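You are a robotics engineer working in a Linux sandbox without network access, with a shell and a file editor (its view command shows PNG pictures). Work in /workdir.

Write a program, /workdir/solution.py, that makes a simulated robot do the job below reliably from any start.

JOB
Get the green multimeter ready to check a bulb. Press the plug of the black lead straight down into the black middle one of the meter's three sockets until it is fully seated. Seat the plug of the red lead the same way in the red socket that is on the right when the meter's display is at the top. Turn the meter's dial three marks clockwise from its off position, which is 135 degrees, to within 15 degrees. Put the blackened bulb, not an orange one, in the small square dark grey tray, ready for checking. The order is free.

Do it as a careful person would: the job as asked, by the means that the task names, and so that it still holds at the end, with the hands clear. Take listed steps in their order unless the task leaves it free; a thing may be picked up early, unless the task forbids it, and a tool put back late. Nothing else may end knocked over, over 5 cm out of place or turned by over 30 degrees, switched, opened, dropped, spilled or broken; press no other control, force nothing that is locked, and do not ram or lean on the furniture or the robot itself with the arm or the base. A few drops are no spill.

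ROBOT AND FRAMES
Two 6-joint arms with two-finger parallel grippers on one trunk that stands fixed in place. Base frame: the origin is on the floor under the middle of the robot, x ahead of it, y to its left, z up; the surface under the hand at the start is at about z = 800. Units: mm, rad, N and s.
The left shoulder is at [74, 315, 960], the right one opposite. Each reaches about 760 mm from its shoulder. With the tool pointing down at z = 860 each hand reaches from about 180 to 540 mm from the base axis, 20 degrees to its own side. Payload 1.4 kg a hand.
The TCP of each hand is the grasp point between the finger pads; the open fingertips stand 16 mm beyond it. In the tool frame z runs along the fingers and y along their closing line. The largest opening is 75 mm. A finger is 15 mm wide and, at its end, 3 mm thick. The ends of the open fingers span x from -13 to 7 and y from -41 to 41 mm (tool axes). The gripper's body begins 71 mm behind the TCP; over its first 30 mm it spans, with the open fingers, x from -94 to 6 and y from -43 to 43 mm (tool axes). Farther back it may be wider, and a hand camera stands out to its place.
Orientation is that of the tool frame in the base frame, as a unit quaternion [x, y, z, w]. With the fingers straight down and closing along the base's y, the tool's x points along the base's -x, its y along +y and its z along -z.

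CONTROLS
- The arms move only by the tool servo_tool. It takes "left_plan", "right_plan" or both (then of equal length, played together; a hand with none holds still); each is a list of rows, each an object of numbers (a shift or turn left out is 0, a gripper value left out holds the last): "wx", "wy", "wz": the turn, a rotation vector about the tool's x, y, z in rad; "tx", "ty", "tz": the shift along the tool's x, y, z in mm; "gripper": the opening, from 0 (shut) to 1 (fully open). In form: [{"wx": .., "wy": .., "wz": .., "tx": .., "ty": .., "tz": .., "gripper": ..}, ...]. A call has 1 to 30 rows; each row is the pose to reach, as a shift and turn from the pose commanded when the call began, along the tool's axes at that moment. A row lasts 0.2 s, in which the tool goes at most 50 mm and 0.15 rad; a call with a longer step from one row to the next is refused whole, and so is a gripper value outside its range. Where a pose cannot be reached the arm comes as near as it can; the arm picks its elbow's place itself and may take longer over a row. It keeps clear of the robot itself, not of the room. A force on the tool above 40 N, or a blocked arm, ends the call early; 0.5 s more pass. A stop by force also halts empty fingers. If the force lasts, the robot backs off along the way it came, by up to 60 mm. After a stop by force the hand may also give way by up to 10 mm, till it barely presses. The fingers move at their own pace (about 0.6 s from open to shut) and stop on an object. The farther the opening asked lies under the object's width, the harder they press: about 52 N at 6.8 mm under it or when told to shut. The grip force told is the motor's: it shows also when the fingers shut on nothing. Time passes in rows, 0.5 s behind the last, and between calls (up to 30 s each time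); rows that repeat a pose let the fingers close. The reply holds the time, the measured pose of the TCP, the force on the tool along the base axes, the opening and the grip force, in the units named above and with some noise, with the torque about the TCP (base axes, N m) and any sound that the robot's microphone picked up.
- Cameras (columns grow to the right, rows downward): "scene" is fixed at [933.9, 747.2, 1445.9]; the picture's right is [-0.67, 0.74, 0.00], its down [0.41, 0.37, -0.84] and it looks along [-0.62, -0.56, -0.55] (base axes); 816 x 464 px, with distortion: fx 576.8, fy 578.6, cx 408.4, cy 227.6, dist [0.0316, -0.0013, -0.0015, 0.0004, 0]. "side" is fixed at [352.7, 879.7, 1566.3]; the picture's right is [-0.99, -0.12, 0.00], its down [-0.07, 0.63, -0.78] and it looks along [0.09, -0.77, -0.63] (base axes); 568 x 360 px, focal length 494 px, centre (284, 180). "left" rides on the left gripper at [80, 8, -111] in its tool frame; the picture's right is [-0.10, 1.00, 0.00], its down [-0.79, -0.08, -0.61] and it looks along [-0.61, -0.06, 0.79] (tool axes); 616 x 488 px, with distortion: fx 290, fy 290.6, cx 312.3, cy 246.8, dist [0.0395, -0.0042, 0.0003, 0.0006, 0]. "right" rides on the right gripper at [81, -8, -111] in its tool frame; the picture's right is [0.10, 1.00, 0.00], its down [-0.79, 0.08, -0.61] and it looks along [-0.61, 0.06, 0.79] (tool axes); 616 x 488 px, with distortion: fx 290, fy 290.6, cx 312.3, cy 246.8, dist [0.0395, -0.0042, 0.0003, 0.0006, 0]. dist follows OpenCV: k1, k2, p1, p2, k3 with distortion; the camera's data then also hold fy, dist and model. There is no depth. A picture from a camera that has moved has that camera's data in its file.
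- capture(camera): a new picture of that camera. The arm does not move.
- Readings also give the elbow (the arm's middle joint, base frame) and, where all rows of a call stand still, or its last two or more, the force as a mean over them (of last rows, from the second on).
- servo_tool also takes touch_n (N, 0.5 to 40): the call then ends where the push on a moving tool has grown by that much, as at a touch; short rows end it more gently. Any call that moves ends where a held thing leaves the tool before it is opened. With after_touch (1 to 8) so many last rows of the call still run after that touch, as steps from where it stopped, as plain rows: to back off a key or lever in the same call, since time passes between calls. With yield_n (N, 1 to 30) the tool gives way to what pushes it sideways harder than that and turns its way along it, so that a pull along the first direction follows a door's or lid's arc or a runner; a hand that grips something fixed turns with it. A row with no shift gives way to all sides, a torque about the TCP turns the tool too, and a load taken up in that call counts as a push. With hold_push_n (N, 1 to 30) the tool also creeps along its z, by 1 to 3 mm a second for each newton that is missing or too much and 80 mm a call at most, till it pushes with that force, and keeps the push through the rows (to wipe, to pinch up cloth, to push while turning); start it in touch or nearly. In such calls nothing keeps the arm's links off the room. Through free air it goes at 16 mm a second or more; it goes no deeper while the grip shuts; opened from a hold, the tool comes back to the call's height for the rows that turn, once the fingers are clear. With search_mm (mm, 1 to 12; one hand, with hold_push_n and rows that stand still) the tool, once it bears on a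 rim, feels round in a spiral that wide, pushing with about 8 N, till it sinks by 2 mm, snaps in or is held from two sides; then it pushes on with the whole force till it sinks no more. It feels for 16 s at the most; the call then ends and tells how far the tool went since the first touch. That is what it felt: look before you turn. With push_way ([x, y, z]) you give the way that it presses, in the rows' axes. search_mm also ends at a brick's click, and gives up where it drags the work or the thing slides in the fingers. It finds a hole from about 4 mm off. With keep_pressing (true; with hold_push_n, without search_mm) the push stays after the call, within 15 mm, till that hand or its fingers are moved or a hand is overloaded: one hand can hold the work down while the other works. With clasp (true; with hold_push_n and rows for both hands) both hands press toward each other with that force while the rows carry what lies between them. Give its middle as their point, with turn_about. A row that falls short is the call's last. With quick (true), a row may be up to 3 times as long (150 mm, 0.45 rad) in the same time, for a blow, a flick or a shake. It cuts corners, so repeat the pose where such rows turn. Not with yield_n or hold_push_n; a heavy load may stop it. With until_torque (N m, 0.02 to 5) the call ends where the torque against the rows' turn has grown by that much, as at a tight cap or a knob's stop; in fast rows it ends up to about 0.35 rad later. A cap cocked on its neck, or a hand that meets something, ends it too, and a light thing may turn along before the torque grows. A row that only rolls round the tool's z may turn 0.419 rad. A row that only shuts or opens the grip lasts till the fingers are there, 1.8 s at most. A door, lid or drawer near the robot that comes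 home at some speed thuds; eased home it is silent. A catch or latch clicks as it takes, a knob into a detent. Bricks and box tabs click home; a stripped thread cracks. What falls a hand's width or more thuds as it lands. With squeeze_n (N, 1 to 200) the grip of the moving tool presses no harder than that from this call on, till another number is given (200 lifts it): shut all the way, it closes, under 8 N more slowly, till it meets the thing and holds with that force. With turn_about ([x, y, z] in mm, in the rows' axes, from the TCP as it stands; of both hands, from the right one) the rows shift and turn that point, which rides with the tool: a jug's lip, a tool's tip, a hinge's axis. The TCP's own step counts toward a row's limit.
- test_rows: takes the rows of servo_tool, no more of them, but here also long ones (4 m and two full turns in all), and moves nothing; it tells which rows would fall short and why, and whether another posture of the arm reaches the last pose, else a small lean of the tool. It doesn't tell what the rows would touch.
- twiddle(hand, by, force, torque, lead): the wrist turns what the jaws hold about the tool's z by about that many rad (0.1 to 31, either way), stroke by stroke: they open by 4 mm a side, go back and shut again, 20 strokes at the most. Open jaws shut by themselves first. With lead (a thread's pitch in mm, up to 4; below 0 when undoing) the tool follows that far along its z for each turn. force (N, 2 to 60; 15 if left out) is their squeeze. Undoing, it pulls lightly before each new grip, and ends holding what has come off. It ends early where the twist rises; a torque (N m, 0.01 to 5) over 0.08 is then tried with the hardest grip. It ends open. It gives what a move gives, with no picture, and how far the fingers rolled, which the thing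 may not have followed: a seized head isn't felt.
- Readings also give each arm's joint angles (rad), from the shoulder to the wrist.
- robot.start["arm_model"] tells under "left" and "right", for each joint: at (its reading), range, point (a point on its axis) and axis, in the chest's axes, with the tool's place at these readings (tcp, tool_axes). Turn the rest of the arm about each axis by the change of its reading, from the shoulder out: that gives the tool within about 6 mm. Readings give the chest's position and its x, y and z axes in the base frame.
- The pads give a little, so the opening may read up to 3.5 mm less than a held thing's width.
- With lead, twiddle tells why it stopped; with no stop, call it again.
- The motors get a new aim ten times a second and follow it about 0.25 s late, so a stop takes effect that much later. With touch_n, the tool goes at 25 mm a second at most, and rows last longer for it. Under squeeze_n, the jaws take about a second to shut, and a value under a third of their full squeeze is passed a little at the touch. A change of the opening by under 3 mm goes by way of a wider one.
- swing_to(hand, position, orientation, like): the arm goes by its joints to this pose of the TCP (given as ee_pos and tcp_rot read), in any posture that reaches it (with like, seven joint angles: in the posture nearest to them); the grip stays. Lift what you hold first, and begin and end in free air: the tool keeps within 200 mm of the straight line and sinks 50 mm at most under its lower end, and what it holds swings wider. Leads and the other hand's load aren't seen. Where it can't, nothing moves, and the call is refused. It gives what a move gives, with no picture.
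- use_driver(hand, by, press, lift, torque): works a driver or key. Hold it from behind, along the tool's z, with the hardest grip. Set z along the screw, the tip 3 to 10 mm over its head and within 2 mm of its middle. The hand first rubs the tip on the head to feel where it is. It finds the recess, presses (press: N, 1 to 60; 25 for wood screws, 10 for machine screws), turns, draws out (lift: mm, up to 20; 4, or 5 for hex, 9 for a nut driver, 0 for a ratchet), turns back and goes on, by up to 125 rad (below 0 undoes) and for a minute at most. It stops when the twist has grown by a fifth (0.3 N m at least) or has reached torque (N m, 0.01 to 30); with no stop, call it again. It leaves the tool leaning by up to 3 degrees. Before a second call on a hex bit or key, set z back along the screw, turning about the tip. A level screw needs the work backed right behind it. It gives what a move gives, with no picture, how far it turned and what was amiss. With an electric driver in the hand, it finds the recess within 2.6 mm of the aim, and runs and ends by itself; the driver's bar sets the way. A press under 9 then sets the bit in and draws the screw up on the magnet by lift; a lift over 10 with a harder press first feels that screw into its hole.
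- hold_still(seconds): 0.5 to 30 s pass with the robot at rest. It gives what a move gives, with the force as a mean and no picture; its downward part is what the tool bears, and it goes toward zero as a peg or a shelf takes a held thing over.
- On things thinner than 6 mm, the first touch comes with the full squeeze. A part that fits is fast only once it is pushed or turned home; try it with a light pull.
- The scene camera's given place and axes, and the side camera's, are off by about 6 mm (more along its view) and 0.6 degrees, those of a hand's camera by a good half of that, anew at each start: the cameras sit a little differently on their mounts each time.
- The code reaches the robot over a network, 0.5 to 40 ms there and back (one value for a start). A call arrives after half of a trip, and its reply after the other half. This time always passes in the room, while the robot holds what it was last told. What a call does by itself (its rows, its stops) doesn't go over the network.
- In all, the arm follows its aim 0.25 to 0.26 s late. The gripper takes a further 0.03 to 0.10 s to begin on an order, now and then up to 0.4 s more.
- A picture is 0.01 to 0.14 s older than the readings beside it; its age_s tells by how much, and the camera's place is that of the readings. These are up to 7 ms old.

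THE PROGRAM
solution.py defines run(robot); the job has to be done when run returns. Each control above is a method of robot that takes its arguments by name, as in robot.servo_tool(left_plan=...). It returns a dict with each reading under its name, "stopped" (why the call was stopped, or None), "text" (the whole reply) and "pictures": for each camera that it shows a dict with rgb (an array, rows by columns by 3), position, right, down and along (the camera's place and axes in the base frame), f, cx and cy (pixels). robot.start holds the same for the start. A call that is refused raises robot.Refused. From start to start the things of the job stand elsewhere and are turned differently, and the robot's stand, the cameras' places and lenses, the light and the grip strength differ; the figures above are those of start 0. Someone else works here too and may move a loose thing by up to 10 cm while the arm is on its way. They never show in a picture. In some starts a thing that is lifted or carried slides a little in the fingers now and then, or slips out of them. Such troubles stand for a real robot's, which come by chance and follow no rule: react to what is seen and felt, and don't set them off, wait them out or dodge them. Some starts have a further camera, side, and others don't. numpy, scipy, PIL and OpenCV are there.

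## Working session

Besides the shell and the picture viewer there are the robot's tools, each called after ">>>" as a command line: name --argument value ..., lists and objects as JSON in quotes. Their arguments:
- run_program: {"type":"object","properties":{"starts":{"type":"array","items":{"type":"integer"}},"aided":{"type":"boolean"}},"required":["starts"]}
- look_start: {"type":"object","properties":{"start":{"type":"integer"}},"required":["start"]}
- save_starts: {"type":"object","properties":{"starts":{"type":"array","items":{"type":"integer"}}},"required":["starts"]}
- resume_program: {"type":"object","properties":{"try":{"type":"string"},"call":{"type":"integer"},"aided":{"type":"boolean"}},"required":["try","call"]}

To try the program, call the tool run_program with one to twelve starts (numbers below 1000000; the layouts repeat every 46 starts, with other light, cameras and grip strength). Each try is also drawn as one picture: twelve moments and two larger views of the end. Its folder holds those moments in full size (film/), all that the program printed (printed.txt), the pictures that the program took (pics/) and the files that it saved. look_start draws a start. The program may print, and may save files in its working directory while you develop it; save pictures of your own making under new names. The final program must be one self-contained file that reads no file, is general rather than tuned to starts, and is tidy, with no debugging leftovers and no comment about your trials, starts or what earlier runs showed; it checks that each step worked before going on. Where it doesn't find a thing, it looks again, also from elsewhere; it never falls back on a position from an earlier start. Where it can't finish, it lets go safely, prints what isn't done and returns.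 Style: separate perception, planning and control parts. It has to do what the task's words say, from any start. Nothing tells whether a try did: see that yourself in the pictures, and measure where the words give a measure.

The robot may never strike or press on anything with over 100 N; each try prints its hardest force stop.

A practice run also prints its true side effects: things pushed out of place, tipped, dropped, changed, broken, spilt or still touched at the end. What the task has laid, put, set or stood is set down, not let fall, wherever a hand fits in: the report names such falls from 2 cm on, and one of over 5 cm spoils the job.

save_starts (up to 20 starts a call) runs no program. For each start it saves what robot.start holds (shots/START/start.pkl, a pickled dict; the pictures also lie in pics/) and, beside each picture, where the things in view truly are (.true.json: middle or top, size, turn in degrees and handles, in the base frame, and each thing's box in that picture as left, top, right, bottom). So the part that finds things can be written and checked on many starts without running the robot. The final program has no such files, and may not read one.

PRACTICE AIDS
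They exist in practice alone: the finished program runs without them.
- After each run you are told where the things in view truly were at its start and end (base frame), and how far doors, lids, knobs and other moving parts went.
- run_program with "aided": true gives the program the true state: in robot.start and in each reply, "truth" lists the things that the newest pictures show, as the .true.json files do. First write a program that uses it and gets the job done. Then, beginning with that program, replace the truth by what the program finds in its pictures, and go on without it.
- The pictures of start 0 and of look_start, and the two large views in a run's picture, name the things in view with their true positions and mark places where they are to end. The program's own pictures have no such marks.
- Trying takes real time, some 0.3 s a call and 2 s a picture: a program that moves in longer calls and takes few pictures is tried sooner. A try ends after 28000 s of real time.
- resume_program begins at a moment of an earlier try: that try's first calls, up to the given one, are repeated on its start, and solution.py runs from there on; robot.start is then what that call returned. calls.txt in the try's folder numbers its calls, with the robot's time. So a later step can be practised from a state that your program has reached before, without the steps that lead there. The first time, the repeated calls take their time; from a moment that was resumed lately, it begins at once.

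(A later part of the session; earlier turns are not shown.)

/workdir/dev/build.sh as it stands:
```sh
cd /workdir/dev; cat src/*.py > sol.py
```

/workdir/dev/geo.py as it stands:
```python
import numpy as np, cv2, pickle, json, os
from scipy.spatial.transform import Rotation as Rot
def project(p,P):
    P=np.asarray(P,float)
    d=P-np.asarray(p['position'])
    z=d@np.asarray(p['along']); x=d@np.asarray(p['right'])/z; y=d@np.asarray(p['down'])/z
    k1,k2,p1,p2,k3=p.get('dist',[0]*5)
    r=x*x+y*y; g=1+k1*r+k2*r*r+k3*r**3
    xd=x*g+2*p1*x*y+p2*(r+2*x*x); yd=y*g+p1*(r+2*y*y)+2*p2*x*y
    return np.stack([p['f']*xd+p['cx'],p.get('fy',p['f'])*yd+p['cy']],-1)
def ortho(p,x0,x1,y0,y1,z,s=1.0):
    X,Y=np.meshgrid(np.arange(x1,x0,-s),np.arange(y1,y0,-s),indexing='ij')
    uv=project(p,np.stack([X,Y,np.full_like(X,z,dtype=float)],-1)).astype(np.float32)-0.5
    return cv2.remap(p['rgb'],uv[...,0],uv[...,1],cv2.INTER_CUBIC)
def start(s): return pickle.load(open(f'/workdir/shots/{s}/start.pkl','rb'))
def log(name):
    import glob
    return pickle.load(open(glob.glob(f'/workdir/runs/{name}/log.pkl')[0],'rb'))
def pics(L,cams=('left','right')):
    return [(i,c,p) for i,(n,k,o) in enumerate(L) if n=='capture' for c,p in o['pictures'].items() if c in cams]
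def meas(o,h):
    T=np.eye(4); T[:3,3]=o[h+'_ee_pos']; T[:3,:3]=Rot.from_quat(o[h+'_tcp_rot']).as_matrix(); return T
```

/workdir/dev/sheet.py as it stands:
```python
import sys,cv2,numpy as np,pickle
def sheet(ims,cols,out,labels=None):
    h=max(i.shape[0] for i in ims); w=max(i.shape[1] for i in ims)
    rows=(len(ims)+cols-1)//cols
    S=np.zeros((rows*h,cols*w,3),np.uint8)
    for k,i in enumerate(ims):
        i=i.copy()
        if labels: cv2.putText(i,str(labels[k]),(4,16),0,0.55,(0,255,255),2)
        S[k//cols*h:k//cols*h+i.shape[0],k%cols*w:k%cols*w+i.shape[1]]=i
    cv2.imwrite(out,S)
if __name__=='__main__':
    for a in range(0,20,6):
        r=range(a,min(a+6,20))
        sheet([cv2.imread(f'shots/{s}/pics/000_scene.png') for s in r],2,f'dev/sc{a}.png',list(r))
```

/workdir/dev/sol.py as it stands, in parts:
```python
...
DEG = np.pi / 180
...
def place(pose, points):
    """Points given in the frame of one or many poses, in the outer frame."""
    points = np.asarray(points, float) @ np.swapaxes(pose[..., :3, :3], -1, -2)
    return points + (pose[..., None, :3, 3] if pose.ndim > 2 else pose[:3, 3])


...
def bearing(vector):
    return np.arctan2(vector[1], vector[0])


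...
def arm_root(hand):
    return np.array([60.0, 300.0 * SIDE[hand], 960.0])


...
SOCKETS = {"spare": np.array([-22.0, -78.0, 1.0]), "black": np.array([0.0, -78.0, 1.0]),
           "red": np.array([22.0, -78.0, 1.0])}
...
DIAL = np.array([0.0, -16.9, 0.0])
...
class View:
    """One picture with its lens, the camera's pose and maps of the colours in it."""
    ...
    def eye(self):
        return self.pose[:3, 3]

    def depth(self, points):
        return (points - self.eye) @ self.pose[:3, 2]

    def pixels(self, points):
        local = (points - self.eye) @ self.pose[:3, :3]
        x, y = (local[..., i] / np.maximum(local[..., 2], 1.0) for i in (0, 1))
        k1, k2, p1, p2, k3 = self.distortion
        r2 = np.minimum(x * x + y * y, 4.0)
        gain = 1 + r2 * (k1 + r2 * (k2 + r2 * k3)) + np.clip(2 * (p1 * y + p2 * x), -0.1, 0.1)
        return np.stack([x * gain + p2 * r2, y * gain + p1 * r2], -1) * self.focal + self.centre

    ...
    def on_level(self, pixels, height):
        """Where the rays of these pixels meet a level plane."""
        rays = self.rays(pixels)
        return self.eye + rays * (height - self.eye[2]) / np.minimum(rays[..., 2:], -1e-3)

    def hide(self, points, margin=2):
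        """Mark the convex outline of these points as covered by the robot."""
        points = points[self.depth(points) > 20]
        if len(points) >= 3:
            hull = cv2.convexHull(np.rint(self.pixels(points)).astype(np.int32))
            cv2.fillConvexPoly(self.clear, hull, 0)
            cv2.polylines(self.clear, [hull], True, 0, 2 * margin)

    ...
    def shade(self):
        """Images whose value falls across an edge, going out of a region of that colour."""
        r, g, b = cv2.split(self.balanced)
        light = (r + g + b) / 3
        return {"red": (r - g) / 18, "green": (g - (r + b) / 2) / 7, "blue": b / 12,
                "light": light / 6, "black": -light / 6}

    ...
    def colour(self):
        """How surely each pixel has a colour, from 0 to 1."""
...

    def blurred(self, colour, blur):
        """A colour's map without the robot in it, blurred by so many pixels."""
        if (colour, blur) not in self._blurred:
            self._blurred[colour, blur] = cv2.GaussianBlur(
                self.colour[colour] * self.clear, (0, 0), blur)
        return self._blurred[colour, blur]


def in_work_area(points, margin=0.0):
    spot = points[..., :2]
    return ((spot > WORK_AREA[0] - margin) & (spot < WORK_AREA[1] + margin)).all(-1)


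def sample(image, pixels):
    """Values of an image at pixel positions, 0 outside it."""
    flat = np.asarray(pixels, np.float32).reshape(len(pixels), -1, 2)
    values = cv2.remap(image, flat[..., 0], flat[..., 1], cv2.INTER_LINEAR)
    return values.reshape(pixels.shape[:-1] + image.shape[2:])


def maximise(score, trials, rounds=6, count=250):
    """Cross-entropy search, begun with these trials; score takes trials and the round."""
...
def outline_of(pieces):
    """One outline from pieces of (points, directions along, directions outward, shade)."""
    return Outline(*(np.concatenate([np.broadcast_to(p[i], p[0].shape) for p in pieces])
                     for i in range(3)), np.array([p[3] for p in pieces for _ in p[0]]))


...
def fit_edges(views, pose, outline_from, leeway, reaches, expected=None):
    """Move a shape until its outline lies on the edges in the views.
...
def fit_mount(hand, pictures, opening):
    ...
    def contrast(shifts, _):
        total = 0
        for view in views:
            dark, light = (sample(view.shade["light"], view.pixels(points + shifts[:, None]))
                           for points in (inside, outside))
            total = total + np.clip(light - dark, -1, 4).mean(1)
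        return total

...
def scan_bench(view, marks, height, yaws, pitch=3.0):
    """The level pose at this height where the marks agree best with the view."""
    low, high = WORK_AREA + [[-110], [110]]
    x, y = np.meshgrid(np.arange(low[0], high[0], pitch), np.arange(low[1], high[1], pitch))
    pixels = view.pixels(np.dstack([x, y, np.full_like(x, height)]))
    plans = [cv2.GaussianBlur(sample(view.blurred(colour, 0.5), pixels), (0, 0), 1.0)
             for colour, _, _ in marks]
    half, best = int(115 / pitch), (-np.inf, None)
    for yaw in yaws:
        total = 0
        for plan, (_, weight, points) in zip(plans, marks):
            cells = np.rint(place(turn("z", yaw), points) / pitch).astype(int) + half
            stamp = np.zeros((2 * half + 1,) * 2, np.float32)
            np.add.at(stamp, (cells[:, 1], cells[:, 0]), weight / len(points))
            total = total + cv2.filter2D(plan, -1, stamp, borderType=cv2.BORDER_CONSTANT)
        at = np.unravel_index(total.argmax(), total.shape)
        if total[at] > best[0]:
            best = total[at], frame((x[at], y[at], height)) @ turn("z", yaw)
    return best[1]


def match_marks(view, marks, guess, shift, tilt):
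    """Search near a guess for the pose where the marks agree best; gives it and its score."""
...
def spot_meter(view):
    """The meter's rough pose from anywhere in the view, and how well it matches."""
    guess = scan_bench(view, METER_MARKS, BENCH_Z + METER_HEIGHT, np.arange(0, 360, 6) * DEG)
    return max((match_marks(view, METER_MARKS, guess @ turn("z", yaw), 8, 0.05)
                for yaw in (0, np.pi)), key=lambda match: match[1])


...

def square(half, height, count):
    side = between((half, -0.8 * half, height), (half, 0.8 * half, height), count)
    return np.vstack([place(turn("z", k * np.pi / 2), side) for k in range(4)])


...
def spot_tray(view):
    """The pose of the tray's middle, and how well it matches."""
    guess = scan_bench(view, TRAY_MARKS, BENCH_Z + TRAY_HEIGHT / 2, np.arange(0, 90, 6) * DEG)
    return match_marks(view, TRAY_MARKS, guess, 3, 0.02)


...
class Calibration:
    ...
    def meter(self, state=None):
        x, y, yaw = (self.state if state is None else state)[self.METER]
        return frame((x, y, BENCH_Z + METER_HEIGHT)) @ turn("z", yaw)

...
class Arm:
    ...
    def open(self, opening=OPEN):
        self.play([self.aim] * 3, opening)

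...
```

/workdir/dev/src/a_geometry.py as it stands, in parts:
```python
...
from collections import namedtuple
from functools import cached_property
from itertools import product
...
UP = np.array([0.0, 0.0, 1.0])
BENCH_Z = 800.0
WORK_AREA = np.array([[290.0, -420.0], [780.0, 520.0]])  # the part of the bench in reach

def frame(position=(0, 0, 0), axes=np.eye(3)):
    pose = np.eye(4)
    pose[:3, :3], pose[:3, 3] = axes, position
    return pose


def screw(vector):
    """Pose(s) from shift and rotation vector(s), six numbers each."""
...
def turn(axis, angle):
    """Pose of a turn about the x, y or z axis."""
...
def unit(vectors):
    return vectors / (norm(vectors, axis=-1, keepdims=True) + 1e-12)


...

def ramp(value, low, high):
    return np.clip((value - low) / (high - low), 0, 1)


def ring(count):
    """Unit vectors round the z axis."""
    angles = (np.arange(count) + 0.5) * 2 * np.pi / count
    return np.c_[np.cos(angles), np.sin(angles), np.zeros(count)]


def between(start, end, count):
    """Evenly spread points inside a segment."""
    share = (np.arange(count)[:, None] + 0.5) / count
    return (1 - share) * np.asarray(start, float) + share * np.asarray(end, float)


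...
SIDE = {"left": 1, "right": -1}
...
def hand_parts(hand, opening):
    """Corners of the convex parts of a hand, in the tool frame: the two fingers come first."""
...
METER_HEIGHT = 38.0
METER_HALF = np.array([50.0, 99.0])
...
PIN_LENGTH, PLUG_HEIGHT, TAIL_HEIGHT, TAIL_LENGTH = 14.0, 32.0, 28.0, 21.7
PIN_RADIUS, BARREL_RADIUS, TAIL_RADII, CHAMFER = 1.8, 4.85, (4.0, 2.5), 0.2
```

View /workdir/dev/a.png

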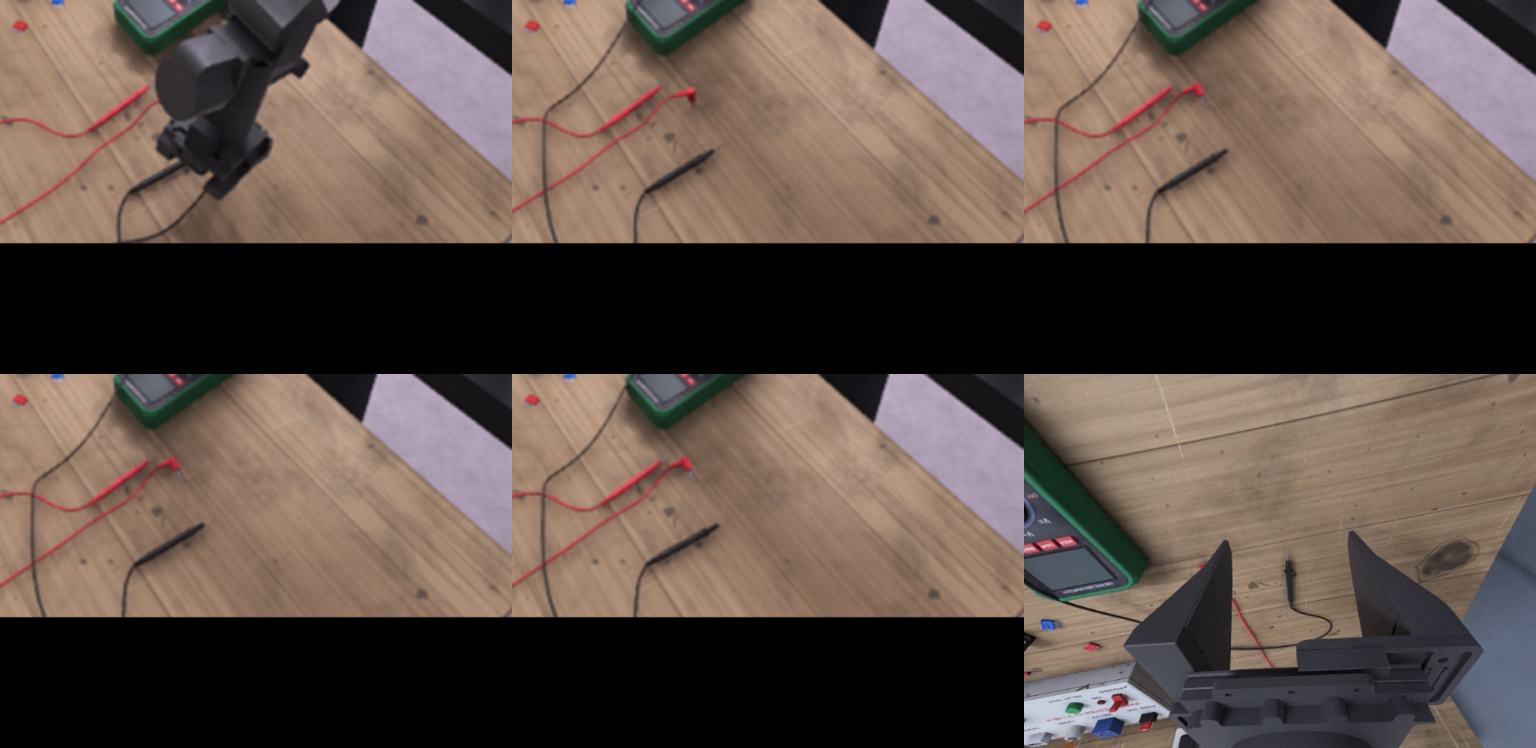

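View /workdir/dev/b.png

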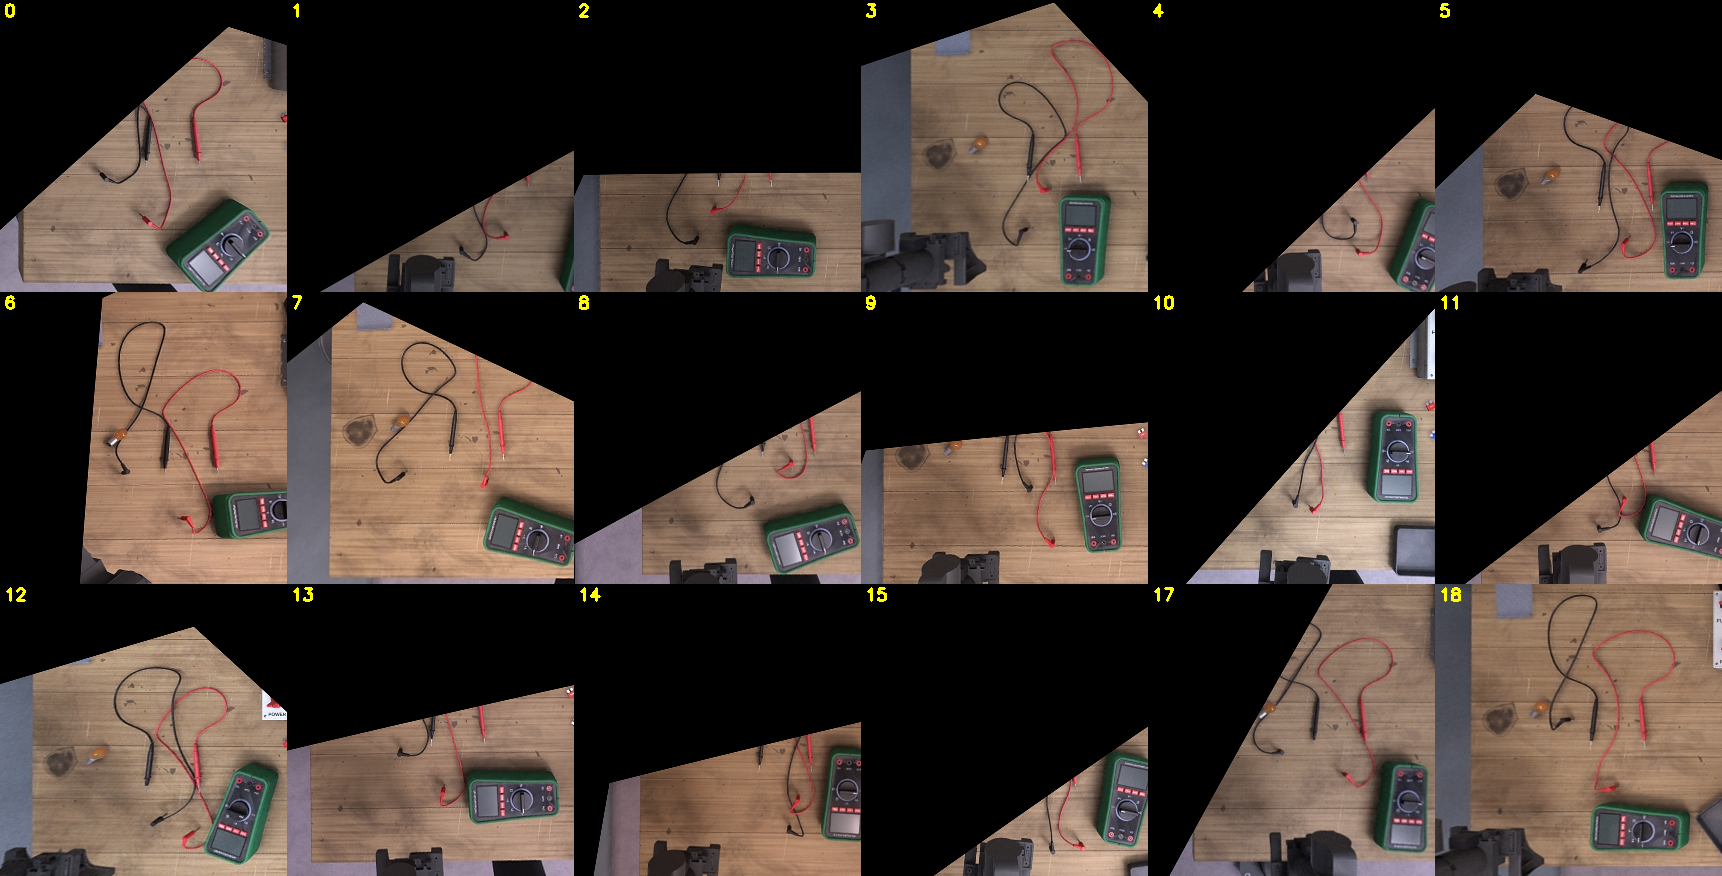

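```bash
cd /workdir/dev; cat > t.py <<'E'
from sol import *
from geo import *
import time
np.set_printoptions(suppress=True,precision=0,linewidth=200)
M={}
for s in range(36):
    if s==29: continue
    t=time.time(); r=start(s); R=[(spot_meter(View(r['pictures'][c])),spot_tray(View(r['pictures'][c]))) for c in('scene','side') if c in r['pictures']]
    P,sc=R[0][0]; M[s]=P,R[0][1][0]
    rad=lambda p,h:round(norm((place(P,p)-arm_root(h))[:2]))
    print(s,P[:2,3],round(bearing(P[:,1])/DEG),'%.2f'%sc,'dial',rad(DIAL,'left'),rad(DIAL,'right'),'sock',rad(SOCKETS['black'],'left'),rad(SOCKETS['red'],'left'),'tray',R[0][1][0][:2,3],'%.2f'%R[0][1][1], *['| side %d %.2f %d %.2f'%(norm(m[0][:2,3]-P[:2,3]),m[1],norm(t[0][:2,3]-M[s][1][:2,3]),t[1]) for m,t in R[1:]])
pickle.dump(M,open('meters.pkl','wb')); print(time.time()-t)
E
python t.py
```

```text
0 [451. 114.] 132 0.51 dial 449 568 sock 506 514 tray [ 391. -173.] 0.96 | side 12 0.62 19 0.81
1 [429. -88.] -17 0.65 dial 521 414 sock 469 482 tray [ 400. -279.] 0.87 | side 10 0.74 11 0.68
2 [428. 145.] 87 0.84 dial 406 564 sock 432 451 tray [249.   7.] 0.69 | side 478 0.30 262 0.99
3 [454.  81.] -2 0.82 dial 435 537 sock 382 394 tray [ 429. -128.] 1.00 | side 12 0.52 12 1.00
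4 [439. -27.] -24 0.60 dial 484 458 sock 426 434 tray [ 414. -218.] 1.00 | side 13 0.72 221 0.70
5 [479.  22.] 0 0.86 dial 489 515 sock 440 454 tray [ 327. -259.] 0.74 | side 6 0.50 12 0.71
6 [496.   2.] 97 0.65 dial 540 523 sock 583 598 tray [ 408. -212.] 1.00 | side 11 0.62 11 0.73
7 [460.  30.] 74 0.73 dial 488 504 sock 512 532 tray [ 465. -230.] 1.00 | side 7 0.60 16 0.99
8 [448.  59.] 107 0.55 dial 470 522 sock 518 531 tray [ 411. -275.] 0.98 | side 4 0.49 7 0.84
9 [517.  50.] 5 0.73 dial 507 561 sock 458 472 tray [ 345. -176.] 1.00 | side 13 0.69 165 0.62
10 [626.  44.] 179 0.79 dial 637 677 sock 694 687 tray [409. -22.] 1.00 | side 1 0.70 5 0.84
11 [465.  28.] 73 0.62 dial 493 507 sock 516 536 tray [ 390. -200.] 1.00 | side 2 0.71 8 0.90
12 [485.  28.] 161 0.81 dial 521 546 sock 581 577 tray [720. 574.] 0.63 | side 7 0.69 868 0.99
13 [527.  85.] 92 0.60 dial 522 595 sock 554 572 tray [ 486. -149.] 1.00 | side 6 0.60 5 1.00
14 [524. -22.] 176 0.76 dial 579 554 sock 633 623 tray [ 399. -209.] 1.00 | side 14 0.61 12 0.99
15 [510.   0.] -11 0.66 dial 525 529 sock 469 479 tray [309. -71.] 1.00 | side 15 0.77 19 0.79
16 [464.  64.] 2 0.36 dial 453 531 sock 404 418 tray [ 414. -233.] 1.00 | side 8 0.72 263 0.71
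17 [492.  22.] 176 0.61 dial 528 551 sock 583 574 tray [ 434. -181.] 0.95 | side 1 0.63 7 0.72
18 [445. 115.] 86 0.78 dial 433 553 sock 461 480 tray [456. -77.] 1.00 | side 15 0.41 15 1.00
19 [385. -17.] 163 0.64 dial 469 440 sock 525 517 tray [ 412. -265.] 0.98 | side 14 0.61 927 0.30
20 [712. -64.] -13 0.33 dial 730 679 sock 672 679 tray [ 308. -163.] 0.98 | side 423 0.47 6 1.00
21 [455.  41.] -70 0.81 dial 459 528 sock 413 398 tray [ 355. -179.] 1.00 | side 5 0.30 9 0.73
22 [483.  67.] -177 0.42 dial 497 573 sock 550 541 tray [ 459. -197.] 1.00 | side 19 0.61 21 1.00
23 [513.  11.] 2 0.81 dial 524 535 sock 476 491 tray [ 404. -259.] 0.77 | side 16 0.44 13 0.92
24 [476.   5.] -72 0.83 dial 497 522 sock 451 436 tray [ 400. -197.] 0.82 | side 9 0.52 6 1.00
25 [478.  10.] 0 0.90 dial 495 507 sock 447 461 tray [ 319. -129.] 0.93 | side 14 0.56 10 0.99
26 [471.  75.] 142 0.51 dial 486 560 sock 546 549 tray [ 558. -212.] 1.00 | side 16 0.60 24 0.99
27 [467. -43.] 19 0.48 dial 524 465 sock 497 517 tray [ 417. -317.] 0.80 | side 6 0.68 5 0.72
28 [448. -38.] 129 0.59 dial 532 470 sock 592 596 tray [ 462. -311.] 1.00 | side 7 0.59 8 0.98
30 [549. -34.] -13 0.65 dial 577 544 sock 521 530 tray [ 471. -242.] 1.00 | side 5 0.68 20 0.86
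31 [525.   7.] 13 0.61 dial 538 541 sock 497 515 tray [ 417. -293.] 1.00 | side 2 0.71 6 0.97
32 [562.  45.] 176 0.71 dial 579 623 sock 636 628 tray [ 365. -141.] 0.80 | side 6 0.75 710 0.27
33 [439. -57.] -7 0.54 dial 507 437 sock 460 475 tray [ 436. -311.] 0.89 | side 3 0.50 4 0.79
34 [539.  17.] 27 0.68 dial 548 558 sock 519 539 tray [ 468. -260.] 0.91 | side 8 0.75 10 0.86
35 [382.  70.] -69 0.52 dial 382 498 sock 333 319 tray [ 366. -224.] 1.00 | side 1 0.48 8 0.99
2.439971923828125
```

```bash
cd /workdir/dev; cat > t.py <<'E'
from sol import *
from geo import *
from sheet import sheet
ims=[];lab=[];D=[]
for nm in('004_start3','005_start2','005_start10'):
    L=log(nm); T={t['name']:t for t in L[0][2]['truth']}; t=T['blackened bulb']; c=np.array(t['centre'])
    if nm[-1]=='3': print(t,T['small tray'],T.get('relay'))
    for i,cam,p in pics(L):
        v=View(p); u=v.pixels(c)
        if 20<u[0]<596 and 20<u[1]<330 and v.depth(c)<260: D.append((v,c,nm[-2:]+' %d'%i))
for v,c,l in D[:28]:
    z=v.depth(c)/290*3; n=int(240/z); im=cv2.resize(cv2.getRectSubPix(np.clip(v.balanced,0,255).astype(np.uint8),(n,n),tuple(v.pixels(c))),(240,240),interpolation=cv2.INTER_CUBIC)[...,::-1]; ims.append(im); lab.append(l)
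sheet(ims,7,'a.png',lab)
E
python t.py
```

```text
{'name': 'blackened bulb', 'centre': [530.0, -151.0, 811.0], 'size': [25.0, 25.0, 46.0], 'yaw': -90.0, 'tilt': 81, 'foot_top_z': [795.0, 827.0]} {'name': 'small tray', 'centre': [420.0, -127.0, 810.0], 'size': [110.0, 110.0, 20.0], 'yaw': -29.0, 'tilt': 0, 'foot_top_z': [800.0, 820.0]} {'name': 'relay', 'centre': [610.0, -300.0, 820.0], 'size': [29.0, 31.0, 40.0], 'yaw': -40.0, 'tilt': 180, 'foot_top_z': [800.0, 839.0]}
```

View /workdir/dev/a.png

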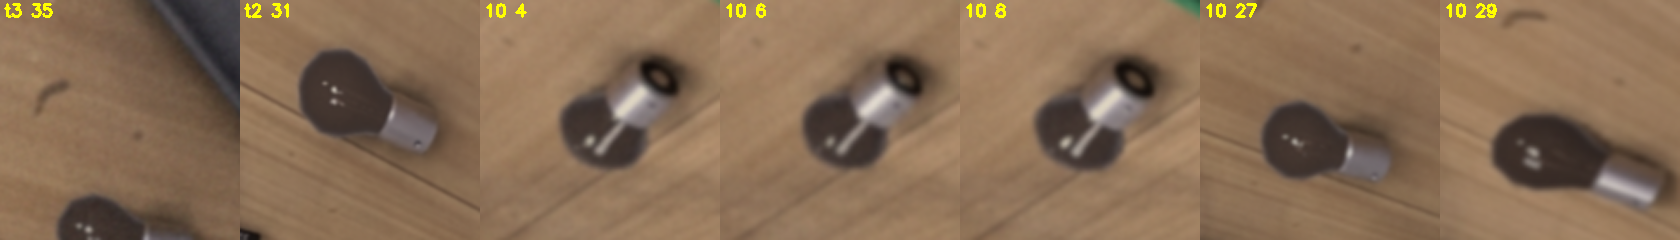

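```bash
cd /workdir/dev; python - <<'E'
s=open('src/c_things.py').read()
a=s.index('def square(half')
s=s[:a]+'''def square(half, count):
    side = between((half, -0.8 * half, 0), (half, 0.8 * half, 0), count)
    return np.vstack([place(turn("z", k * np.pi / 2), side) for k in range(4)])


TRAY_MARKS = [("dull", 0.7, square(48, 8)), ("dull", -0.8, square(68, 10)),
              ("dull", 0.3, np.vstack([square(32, 4), square(12, 2)]))]


def spot_tray(views):
    """The pose of the tray's middle in the last of the views, or None."""
    guess = scan_bench(views[-1], TRAY_MARKS, BENCH_Z + TRAY_HEIGHT / 2, np.arange(0, 90, 6) * DEG)
    pose, score = match_marks(views[-1], TRAY_MARKS, guess, 3, 0.02)
    return level(pose, guess[2, 3]) if score > 0.7 else None


# --- Small things: the plugs and the bulb ------------------------------------------------

def silhouette_score(view, colour, poses, balls):
    """For each pose, how well a chain of balls (x, y, z, radius) fills a patch of colour."""
    centres = place(poses, balls[:, :3])
    sight = centres[0, 0] - view.eye
    sideways = unit(np.cross(sight, view.pose[:3, 1]))
    plane = np.array([sideways, unit(np.cross(sight, sideways))])
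    spokes = ring(10)[:, :2] @ plane
    gap = 1.2 + 1.3 * norm(sight) / view.focal[0]
    inner = centres[:, :, None] + 0.6 * balls[:, 3, None, None] * spokes
    outer = centres[:, :, None] + (balls[:, 3, None, None] + gap) * spokes
    flat_outer, flat_centres = (points @ plane.T @ [1, 1j] for points in (outer, centres))
    free = np.ones(outer.shape[:3], bool)
    for i, radius in enumerate(balls[:, 3]):
        free &= np.abs(flat_outer - flat_centres[:, i, None, None]) > radius + 0.8 * gap
    image = view.blurred(colour, 0.5)
    spill = (sample(image, view.pixels(outer)) * free).sum((1, 2)) / free.sum((1, 2))
    return sample(image, view.pixels(inner)).mean((1, 2)) - spill


def thick_spots(view, colour, radius):
    """Pixels in the middle of patches of colour about twice the radius wide, best first."""
    patch = cv2.morphologyEx((view.blurred(colour, 0.5) > 0.45).astype(np.uint8),
                             cv2.MORPH_CLOSE, np.ones((3, 3)))
    room = cv2.GaussianBlur(cv2.distanceTransform(patch, cv2.DIST_L2, 5), (0, 0), 0.6)
    rows, columns = np.nonzero((room >= cv2.dilate(room, np.ones((5, 5)))) & (room > 1.4))
    points = view.on_level(np.c_[columns, rows], BENCH_Z + 15)
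    size = room[rows, columns] * view.depth(points) / view.focal[0] / radius
    chosen = []
    for i in np.argsort(np.abs(size - 1.1)):
        if (0.65 < size[i] < 1.8 and in_work_area(points[i])
                and all(norm(points[i] - points[j]) > 2 * radius for j in chosen)):
            chosen.append(i)
    return np.c_[columns, rows][chosen]


def match_resting(views, colour, balls, feet, attitudes, meter):
    """Poses and scores, best first, of a chain of balls resting on the bench or on the meter.

    Its thickest part is at its origin; feet are the balls that can bear it; attitudes are
    rows of pitch, roll and a handicap for those that are less likely."""
    first, random = views[0], np.random.default_rng(0)

    def poses(pixel, trials):
        result = np.tile(np.eye(4), (len(trials), 1, 1))
        result[:, :3, :3] = Rotation.from_euler("ZYX", trials[:, 2:5]).as_matrix()
        heights = BENCH_Z + (feet[:, 3] - place(result, feet[:, :3])[..., 2]).max(1)[:, None]
        on_top = first.on_level(pixel, heights + METER_HEIGHT)
        on_meter = (np.abs(place(inv(meter), on_top)[:, :2]) < METER_HALF).all(1, keepdims=True)
        result[:, :3, 3] = np.where(on_meter, on_top, first.on_level(pixel, heights))
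        result[:, :2, 3] += trials[:, :2]
        return result

    def score(pixel, trials, _=0):
        nearest = norm(trials[:, None, 3:] - attitudes[:, :2], axis=2).argmin(1)
        return np.mean([silhouette_score(view, colour, poses(pixel, trials), balls)
                        for view in views], 0) - attitudes[nearest, 2]

    coarse = np.array([[0, 0, yaw * DEG, *attitude[:2]]
                       for attitude in attitudes for yaw in range(0, 360, 15)])
    seeds = []
    for pixel in thick_spots(first, colour, balls[:, 3].max())[:40]:
        values = score(pixel, coarse).reshape(len(attitudes), -1)
        seeds += [(row.max(), pixel, coarse[i * len(row) + row.argmax()])
                  for i, row in enumerate(values)]
    matches = []
    for _, pixel, seed in sorted(seeds, key=lambda seed: -seed[0])[:14]:
        scatter = random.normal(size=(200, 5)) * [3, 3, 0.2, 0.08, 0.15]
        best, value = maximise(partial(score, pixel), seed + scatter, 4, 100)
        matches.append((poses(pixel, best[None])[0], value))
    return sorted(matches, key=lambda match: -match[1])


PLUG_HEAD = np.array([0.0, 0.0, 25.0])
PLUG_BALLS = np.array([[0, 0, -7.8, 5], [0, 0, -2, 4.8], [0, 0, 3.5, 5], [8, 0, 3, 3.6],
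                       [14, 0, 3, 3.2], [19.5, 0, 3, 2.8], [26, 0, 3, 1.6]])  # about the head
PLUG_FEET = np.vstack([PLUG_BALLS[:6], [0, 0, -24, 1]])
PLUG_ATTITUDES = np.array([[0, 0, 0], [0, np.pi, 0.06]]
                          + [[0, side * roll * DEG, 0.04] for side in (-1, 1) for roll in (30, 60, 92)])


def rod_outline(eye, start, end, radii, count):
    """Points, directions along and directions outward of a tapering rod's silhouette."""
    axis = unit(end - start)
    across = unit(np.cross(axis, eye - start))
    lines = [(between(start + s * radii[0] * across, end + s * radii[1] * across, count),
              np.tile(axis, (count, 1)), np.tile(s * across, (count, 1))) for s in (-1, 1)]
    spokes = ring(2 * count)[:, :2] @ [across, np.cross(axis, across)]
    for middle, radius, way in ((start, radii[0], -axis), (end, radii[1], axis)):
        rim = spokes[(spokes @ (eye - middle)) * (way @ (eye - middle)) < 0]
        lines.append((middle + (radius - CHAMFER) * rim, np.cross(axis, rim), rim + way))
    return [np.vstack(column) for column in zip(*lines)]


def plug_outline(colour, pin_shade, eye):
    """The silhouette of a plug and the near edge of its lit top, about its head."""
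    pin = -PLUG_HEAD, PIN_LENGTH * UP - PLUG_HEAD, (PIN_RADIUS,) * 2
    barrel = pin[1], PLUG_HEIGHT * UP - PLUG_HEAD, (BARREL_RADIUS,) * 2
    root = TAIL_HEIGHT * UP - PLUG_HEAD
    tail = root, root + [TAIL_LENGTH, 0, 0], TAIL_RADII
    near = ring(24)[(ring(24) @ unit(eye * [1, 1, 0]) > 0.5) & (unit(eye)[2] > 0.25)]
    top = barrel[1] + (BARREL_RADIUS - CHAMFER) * near, np.cross(UP, near), near - UP
    pieces = []
    for (points, along, outward), (start, end, radii), shade in (
            (rod_outline(eye, *barrel, 12), tail, colour), (top, tail, "light"),
            (rod_outline(eye, *tail, 8), barrel, colour),
            (rod_outline(eye, *pin, 6), barrel, pin_shade)):
        offsets = between(start, end, 6)[None] - points[:, None]
        apart = norm(np.cross(offsets, unit(points - eye)[:, None]), axis=2)
        free = (apart - np.linspace(*radii, 6)).min(1) > 0.8
        pieces.append((points[free], along[free], outward[free], shade))
    return outline_of(pieces)


def fit_plug(views, colour, guess, leeway, expected=None, pin_shade="black"):
    """The plug's exact pose near a guess; the leeway and the spread are those of its head."""
    head = frame(PLUG_HEAD)
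    fit = fit_edges(views, guess @ head, partial(plug_outline, colour, pin_shade), leeway,
                    (4, 3, 2, 2), None if expected is None else expected @ head)
    return fit._replace(pose=fit.pose @ inv(head))


def spot_plug(colour, meter, views):
    """The pose of the loose plug of this colour, or None."""
    fits = [(fit_plug(views, colour, pose @ frame(-PLUG_HEAD), [2, 2, 2, 0.08, 0.08, 0.2]), score)
            for pose, score in match_resting(views, colour, PLUG_BALLS, PLUG_FEET,
                                             PLUG_ATTITUDES, meter)[:6]]
    fit, score = max(fits, key=lambda pair: 0.5 * pair[0].share + pair[1], default=(None, 0))
    return fit.pose if score > 0.68 and fit.share > 0.55 else None


def refit_plug(view, colour, expected, leeway):
    """The plug's pose within some millimetres of where it is expected, from one view."""
    scale = np.array(leeway) * 2

    def score(trials, _):
        poses = expected @ frame(PLUG_HEAD) @ screw(trials * scale)
        return silhouette_score(view, colour, poses, PLUG_BALLS) - 0.01 * (trials**2).sum(1)

    best, _ = maximise(score, np.random.default_rng(0).normal(size=(400, 6)), 5, 150)
    rough = expected @ frame(PLUG_HEAD) @ screw(best * scale) @ frame(-PLUG_HEAD)
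    return max((fit_plug([view], colour, start, leeway, expected) for start in (expected, rough)),
               key=lambda fit: fit.matched)


BULB_BALLS = np.array([[0, 0, 0, GLOBE_RADIUS], [10, 0, 0, 9], [20, 0, 0, 7.5], [27, 0, 0, 7.5]])


def spot_bulb(meter, views):
    """The pose of the blackened bulb, or None: a dark, not black, globe with a metal cap."""
    attitudes = np.array([[9 * DEG, 0, 0]])
    cloud = np.vstack([ring(8) + [0, 0, z] for z in (-0.5, 0.5)])
    for pose, score in match_resting(views, "drab", BULB_BALLS, BULB_BALLS, attitudes, meter):
        globe, cap = (np.median(np.vstack([sample(view.balanced, view.pixels(place(pose, points)))
                                           for view in views]), 0)
                      for points in (7 * cloud, 3.5 * cloud + [24, 0, 0]))
        if score > 0.7 and 35 < globe[0] < 115 and cap[2] > globe[2] + 15 and cap[2] < 1.6 * cap[0]:
            return pose
    return None
'''
s=s.replace('''    low, high = WORK_AREA + [[-110], [110]]
    x, y = np.meshgrid(np.arange(low[0], high[0], pitch), np.arange(low[1], high[1], pitch))
''','''    low, high = WORK_AREA + [[-110], [110]]
    x, y = np.meshgrid(np.arange(low[0], high[0], pitch), np.arange(low[1], high[1], pitch))
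    inside = in_work_area(np.dstack([x, y]))
''').replace("        total = 0\n        for plan,","        total = inside - 1.0\n        for plan,")
open('src/c_things.py','w').write(s)

s=open('src/b_view.py').read()
a=s.index('        return {\n            "red": ramp'); b=s.index('    def blurred')
s=s[:a]+'''        sombre = ramp((r - g) / (r + g + 20), 0.3, 0.2) * (1 - green)
        return {
            "red": ramp((r - g) / (r + g + 20), 0.19, 0.31) * ramp((b + 5) / (g + 5), 0.65, 0.8),
            "black": ramp(np.maximum(r, g), 105, 70) * sombre,
            "drab": np.maximum(ramp(r - 0.8 * b, 52, 40) * sombre, grey),
            "blue": ramp((b - r) / (b + r + 20), 0.06, 0.11) * ramp(b, 70, 110) * (1 - green),
            "dull": grey * ramp(g, 150, 125), "green": green, "grey": grey}

'''+s[b:]
open('src/b_view.py','w').write(s)

s=open('src/a_geometry.py').read()
s=s.replace('import cached_property','import cache, cached_property, partial')
s=s.replace('''def ramp(''','''def level(pose, height):
    """The upright pose at this height with the same place and heading."""
    return frame((*pose[:2, 3], height)) @ turn("z", bearing(pose[:, 0]))


def ramp(''')
s+='''SEATED_DEPTH = 13.8  # of the pin's tip under the meter's face

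# The bulb: origin in the middle of its globe, x toward its cap. The tray: origin in its middle.
GLOBE_RADIUS, BULB_MIDDLE = 12.5, np.array([10.5, 0.0, 0.0])
TRAY_HALF, TRAY_HEIGHT, TRAY_FLOOR = 55.0, 20.0, 3.0
'''
s=s.replace("[[290.0, -420.0]","[[270.0, -430.0]")
open('src/a_geometry.py','w').write(s)
E
sh build.sh; cat > t.py <<'E'
from sol import *
from geo import *
import time
np.set_printoptions(suppress=True,precision=0,linewidth=200)
M=pickle.load(open('meters.pkl','rb'))
for nm in('004_start3','005_start2','005_start10'):
    L=log(nm); T={t['name']:t for t in L[0][2]['truth']}; m=level(M[int(nm[9:])][0],838)
    for i,cam,p in pics(L):
        v=View(p); o=[l[2] for l in L[:i] if 'left_ee_pos' in l[2]][-1]
        for h in SIDE:
            for part in hand_parts(h,o[h+'_gripper_width']): v.hide(place(meas(o,h),part),6)
        out=[]; t0=time.time()
        for name,f in(('red lead plug',partial(spot_plug,'red',m)),('black lead plug',partial(spot_plug,'black',m)),('blackened bulb',partial(spot_bulb,m)),('small tray',spot_tray)):
            if name not in T: continue
            c=np.array(T[name]['centre']); vis=sample(v.clear,v.pixels(c[None]))[0]>.5 and v.depth(c)>0; P=f([v])
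            if vis or P is not None: out.append('%s%s d%d %s'%(name[:7],'' if vis else '(hid)',norm(c-v.eye),'none' if P is None else 'e%d t%d'%(norm(P[:2,3]-c[:2]),np.arccos(P[2,2])/DEG)))
        print(nm[-2:],i,'; '.join(out),'%.1fs'%(time.time()-t0))
E
python t.py
```

```text
t3 3 red lea d301 e13 t3; black l d248 e9 t2; blacken d451 e493 t31; small t d407 e202 t0 0.6s
t3 5 red lea d313 none; black l d249 e10 t2; small t(hid) d435 e191 t0 0.6s
t3 7 red lea d316 e11 t4; black l d255 e13 t4; small t(hid) d388 e200 t0 0.6s
t3 9 red lea d356 e15 t2; black l d271 e15 t4; blacken d503 e25 t15; small t d437 e31 t0 0.7s
t3 11 red lea d387 e20 t3; black l d290 e2 t13; blacken d532 none; small t d457 e43 t0 0.6s
t3 13 red lea(hid) d354 e82 t117; black l d256 e11 t4 0.6s
t3 15 red lea d362 e12 t0; black l d272 e8 t4 0.6s
t3 17 black l d220 e13 t2 0.4s
t3 19 red lea d270 e11 t1; black l d198 e122 t20 0.6s
t3 21 red lea d292 e11 t4; black l d234 e8 t4; blacken(hid) d560 e504 t28; small t d531 e3 t0 0.6s
t3 23 red lea d229 none 0.6s
t3 25 red lea d336 e20 t8; black l d255 e17 t3; small t(hid) d383 e174 t0 0.6s
t3 28 red lea d458 e66 t44; black l d449 e70 t6; small t(hid) d276 e292 t0 0.6s
t3 31 red lea d336 e17 t1; black l d255 e17 t4; small t(hid) d384 e174 t0 0.7s
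t3 33 red lea d451 e8 t3; black l d346 e12 t151 0.6s
t3 35 red lea(hid) d407 e190 t118; black l(hid) d433 e135 t62; blacken d197 e328 t22 0.6s
t2 4 red lea d278 e21 t1; black l d271 none; small t(hid) d471 e340 t0 0.6s
t2 6 red lea d290 e21 t2; black l(hid) d299 e15 t1 0.6s
t2 8 red lea(hid) d256 e462 t55 0.6s
t2 10 red lea d309 e24 t3; black l d281 e436 t4; blacken d434 none 0.6s
t2 12 red lea d285 e34 t77; black l(hid) d252 e436 t27; blacken d419 none; small t(hid) d481 e432 t0 0.6s
t2 14 red lea d193 e4 t0; black l(hid) d178 e495 t173; blacken(hid) d430 e493 t24 0.7s
t2 16 red lea d174 e11 t1; black l d185 e14 t0; blacken(hid) d357 e495 t21 0.6s
t2 18 red lea d169 e153 t57; blacken d470 e492 t17 0.6s
t2 20 red lea(hid) d232 e14 t2; black l d192 e11 t0; small t(hid) d598 e411 t0 0.6s
t2 22 red lea d202 e20 t2; black l d175 e10 t0 0.6s
t2 24 red lea d245 e7 t2; black l d172 e16 t3; blacken d534 none; small t(hid) d637 e384 t0 0.6s
t2 27 red lea d345 e21 t53; black l(hid) d357 e165 t120; small t(hid) d321 e373 t0 0.5s
t2 29 red lea d358 e135 t37; black l(hid) d369 e141 t56; blacken(hid) d286 e197 t13; small t(hid) d310 e384 t0 0.6s
t2 31 red lea(hid) d454 e153 t110; black l(hid) d498 e149 t68; blacken d194 e11 t10 0.6s
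t2 33 red lea(hid) d604 e143 t118; black l(hid) d634 e172 t80; blacken(hid) d339 e148 t17; small t d216 e7 t0 0.6s
10 4 black l(hid) d214 e246 t69; blacken d287 e2 t20; small t(hid) d224 e286 t0 0.7s
10 6 black l(hid) d223 e246 t70; blacken d303 e2 t19; small t(hid) d233 e293 t0 0.8s
10 8 black l(hid) d208 e491 t70; blacken d282 e2 t14; small t(hid) d216 e291 t0 0.7s
10 10 red lea d191 e13 t9; black l d198 e17 t6; blacken d414 none 0.7s
10 12 red lea d173 e11 t8; black l d197 e13 t7; blacken(hid) d348 e498 t20 0.6s
10 14 red lea d173 e120 t56; black l d166 none; small t d351 none 0.6s
10 16 red lea d195 e22 t8; black l d193 e27 t3; blacken(hid) d440 e489 t24; small t(hid) d353 e211 t0 0.7s
10 18 red lea d156 e8 t8; black l d172 e9 t3; blacken(hid) d370 e497 t21 0.6s
10 20 red lea d186 e10 t7; black l d171 e14 t2; blacken d482 e185 t15 0.6s
10 23 red lea(hid) d305 e163 t56; black l(hid) d346 e155 t66; small t(hid) d154 e345 t0 0.6s
10 25 red lea d317 none; black l d358 e6 t4; small t(hid) d172 e334 t0 0.6s
10 27 black l(hid) d442 e168 t110; blacken d190 e10 t3; small t(hid) d204 e236 t0 0.6s
10 29 blacken d302 e14 t11; small t d211 e7 t0 0.5s
```

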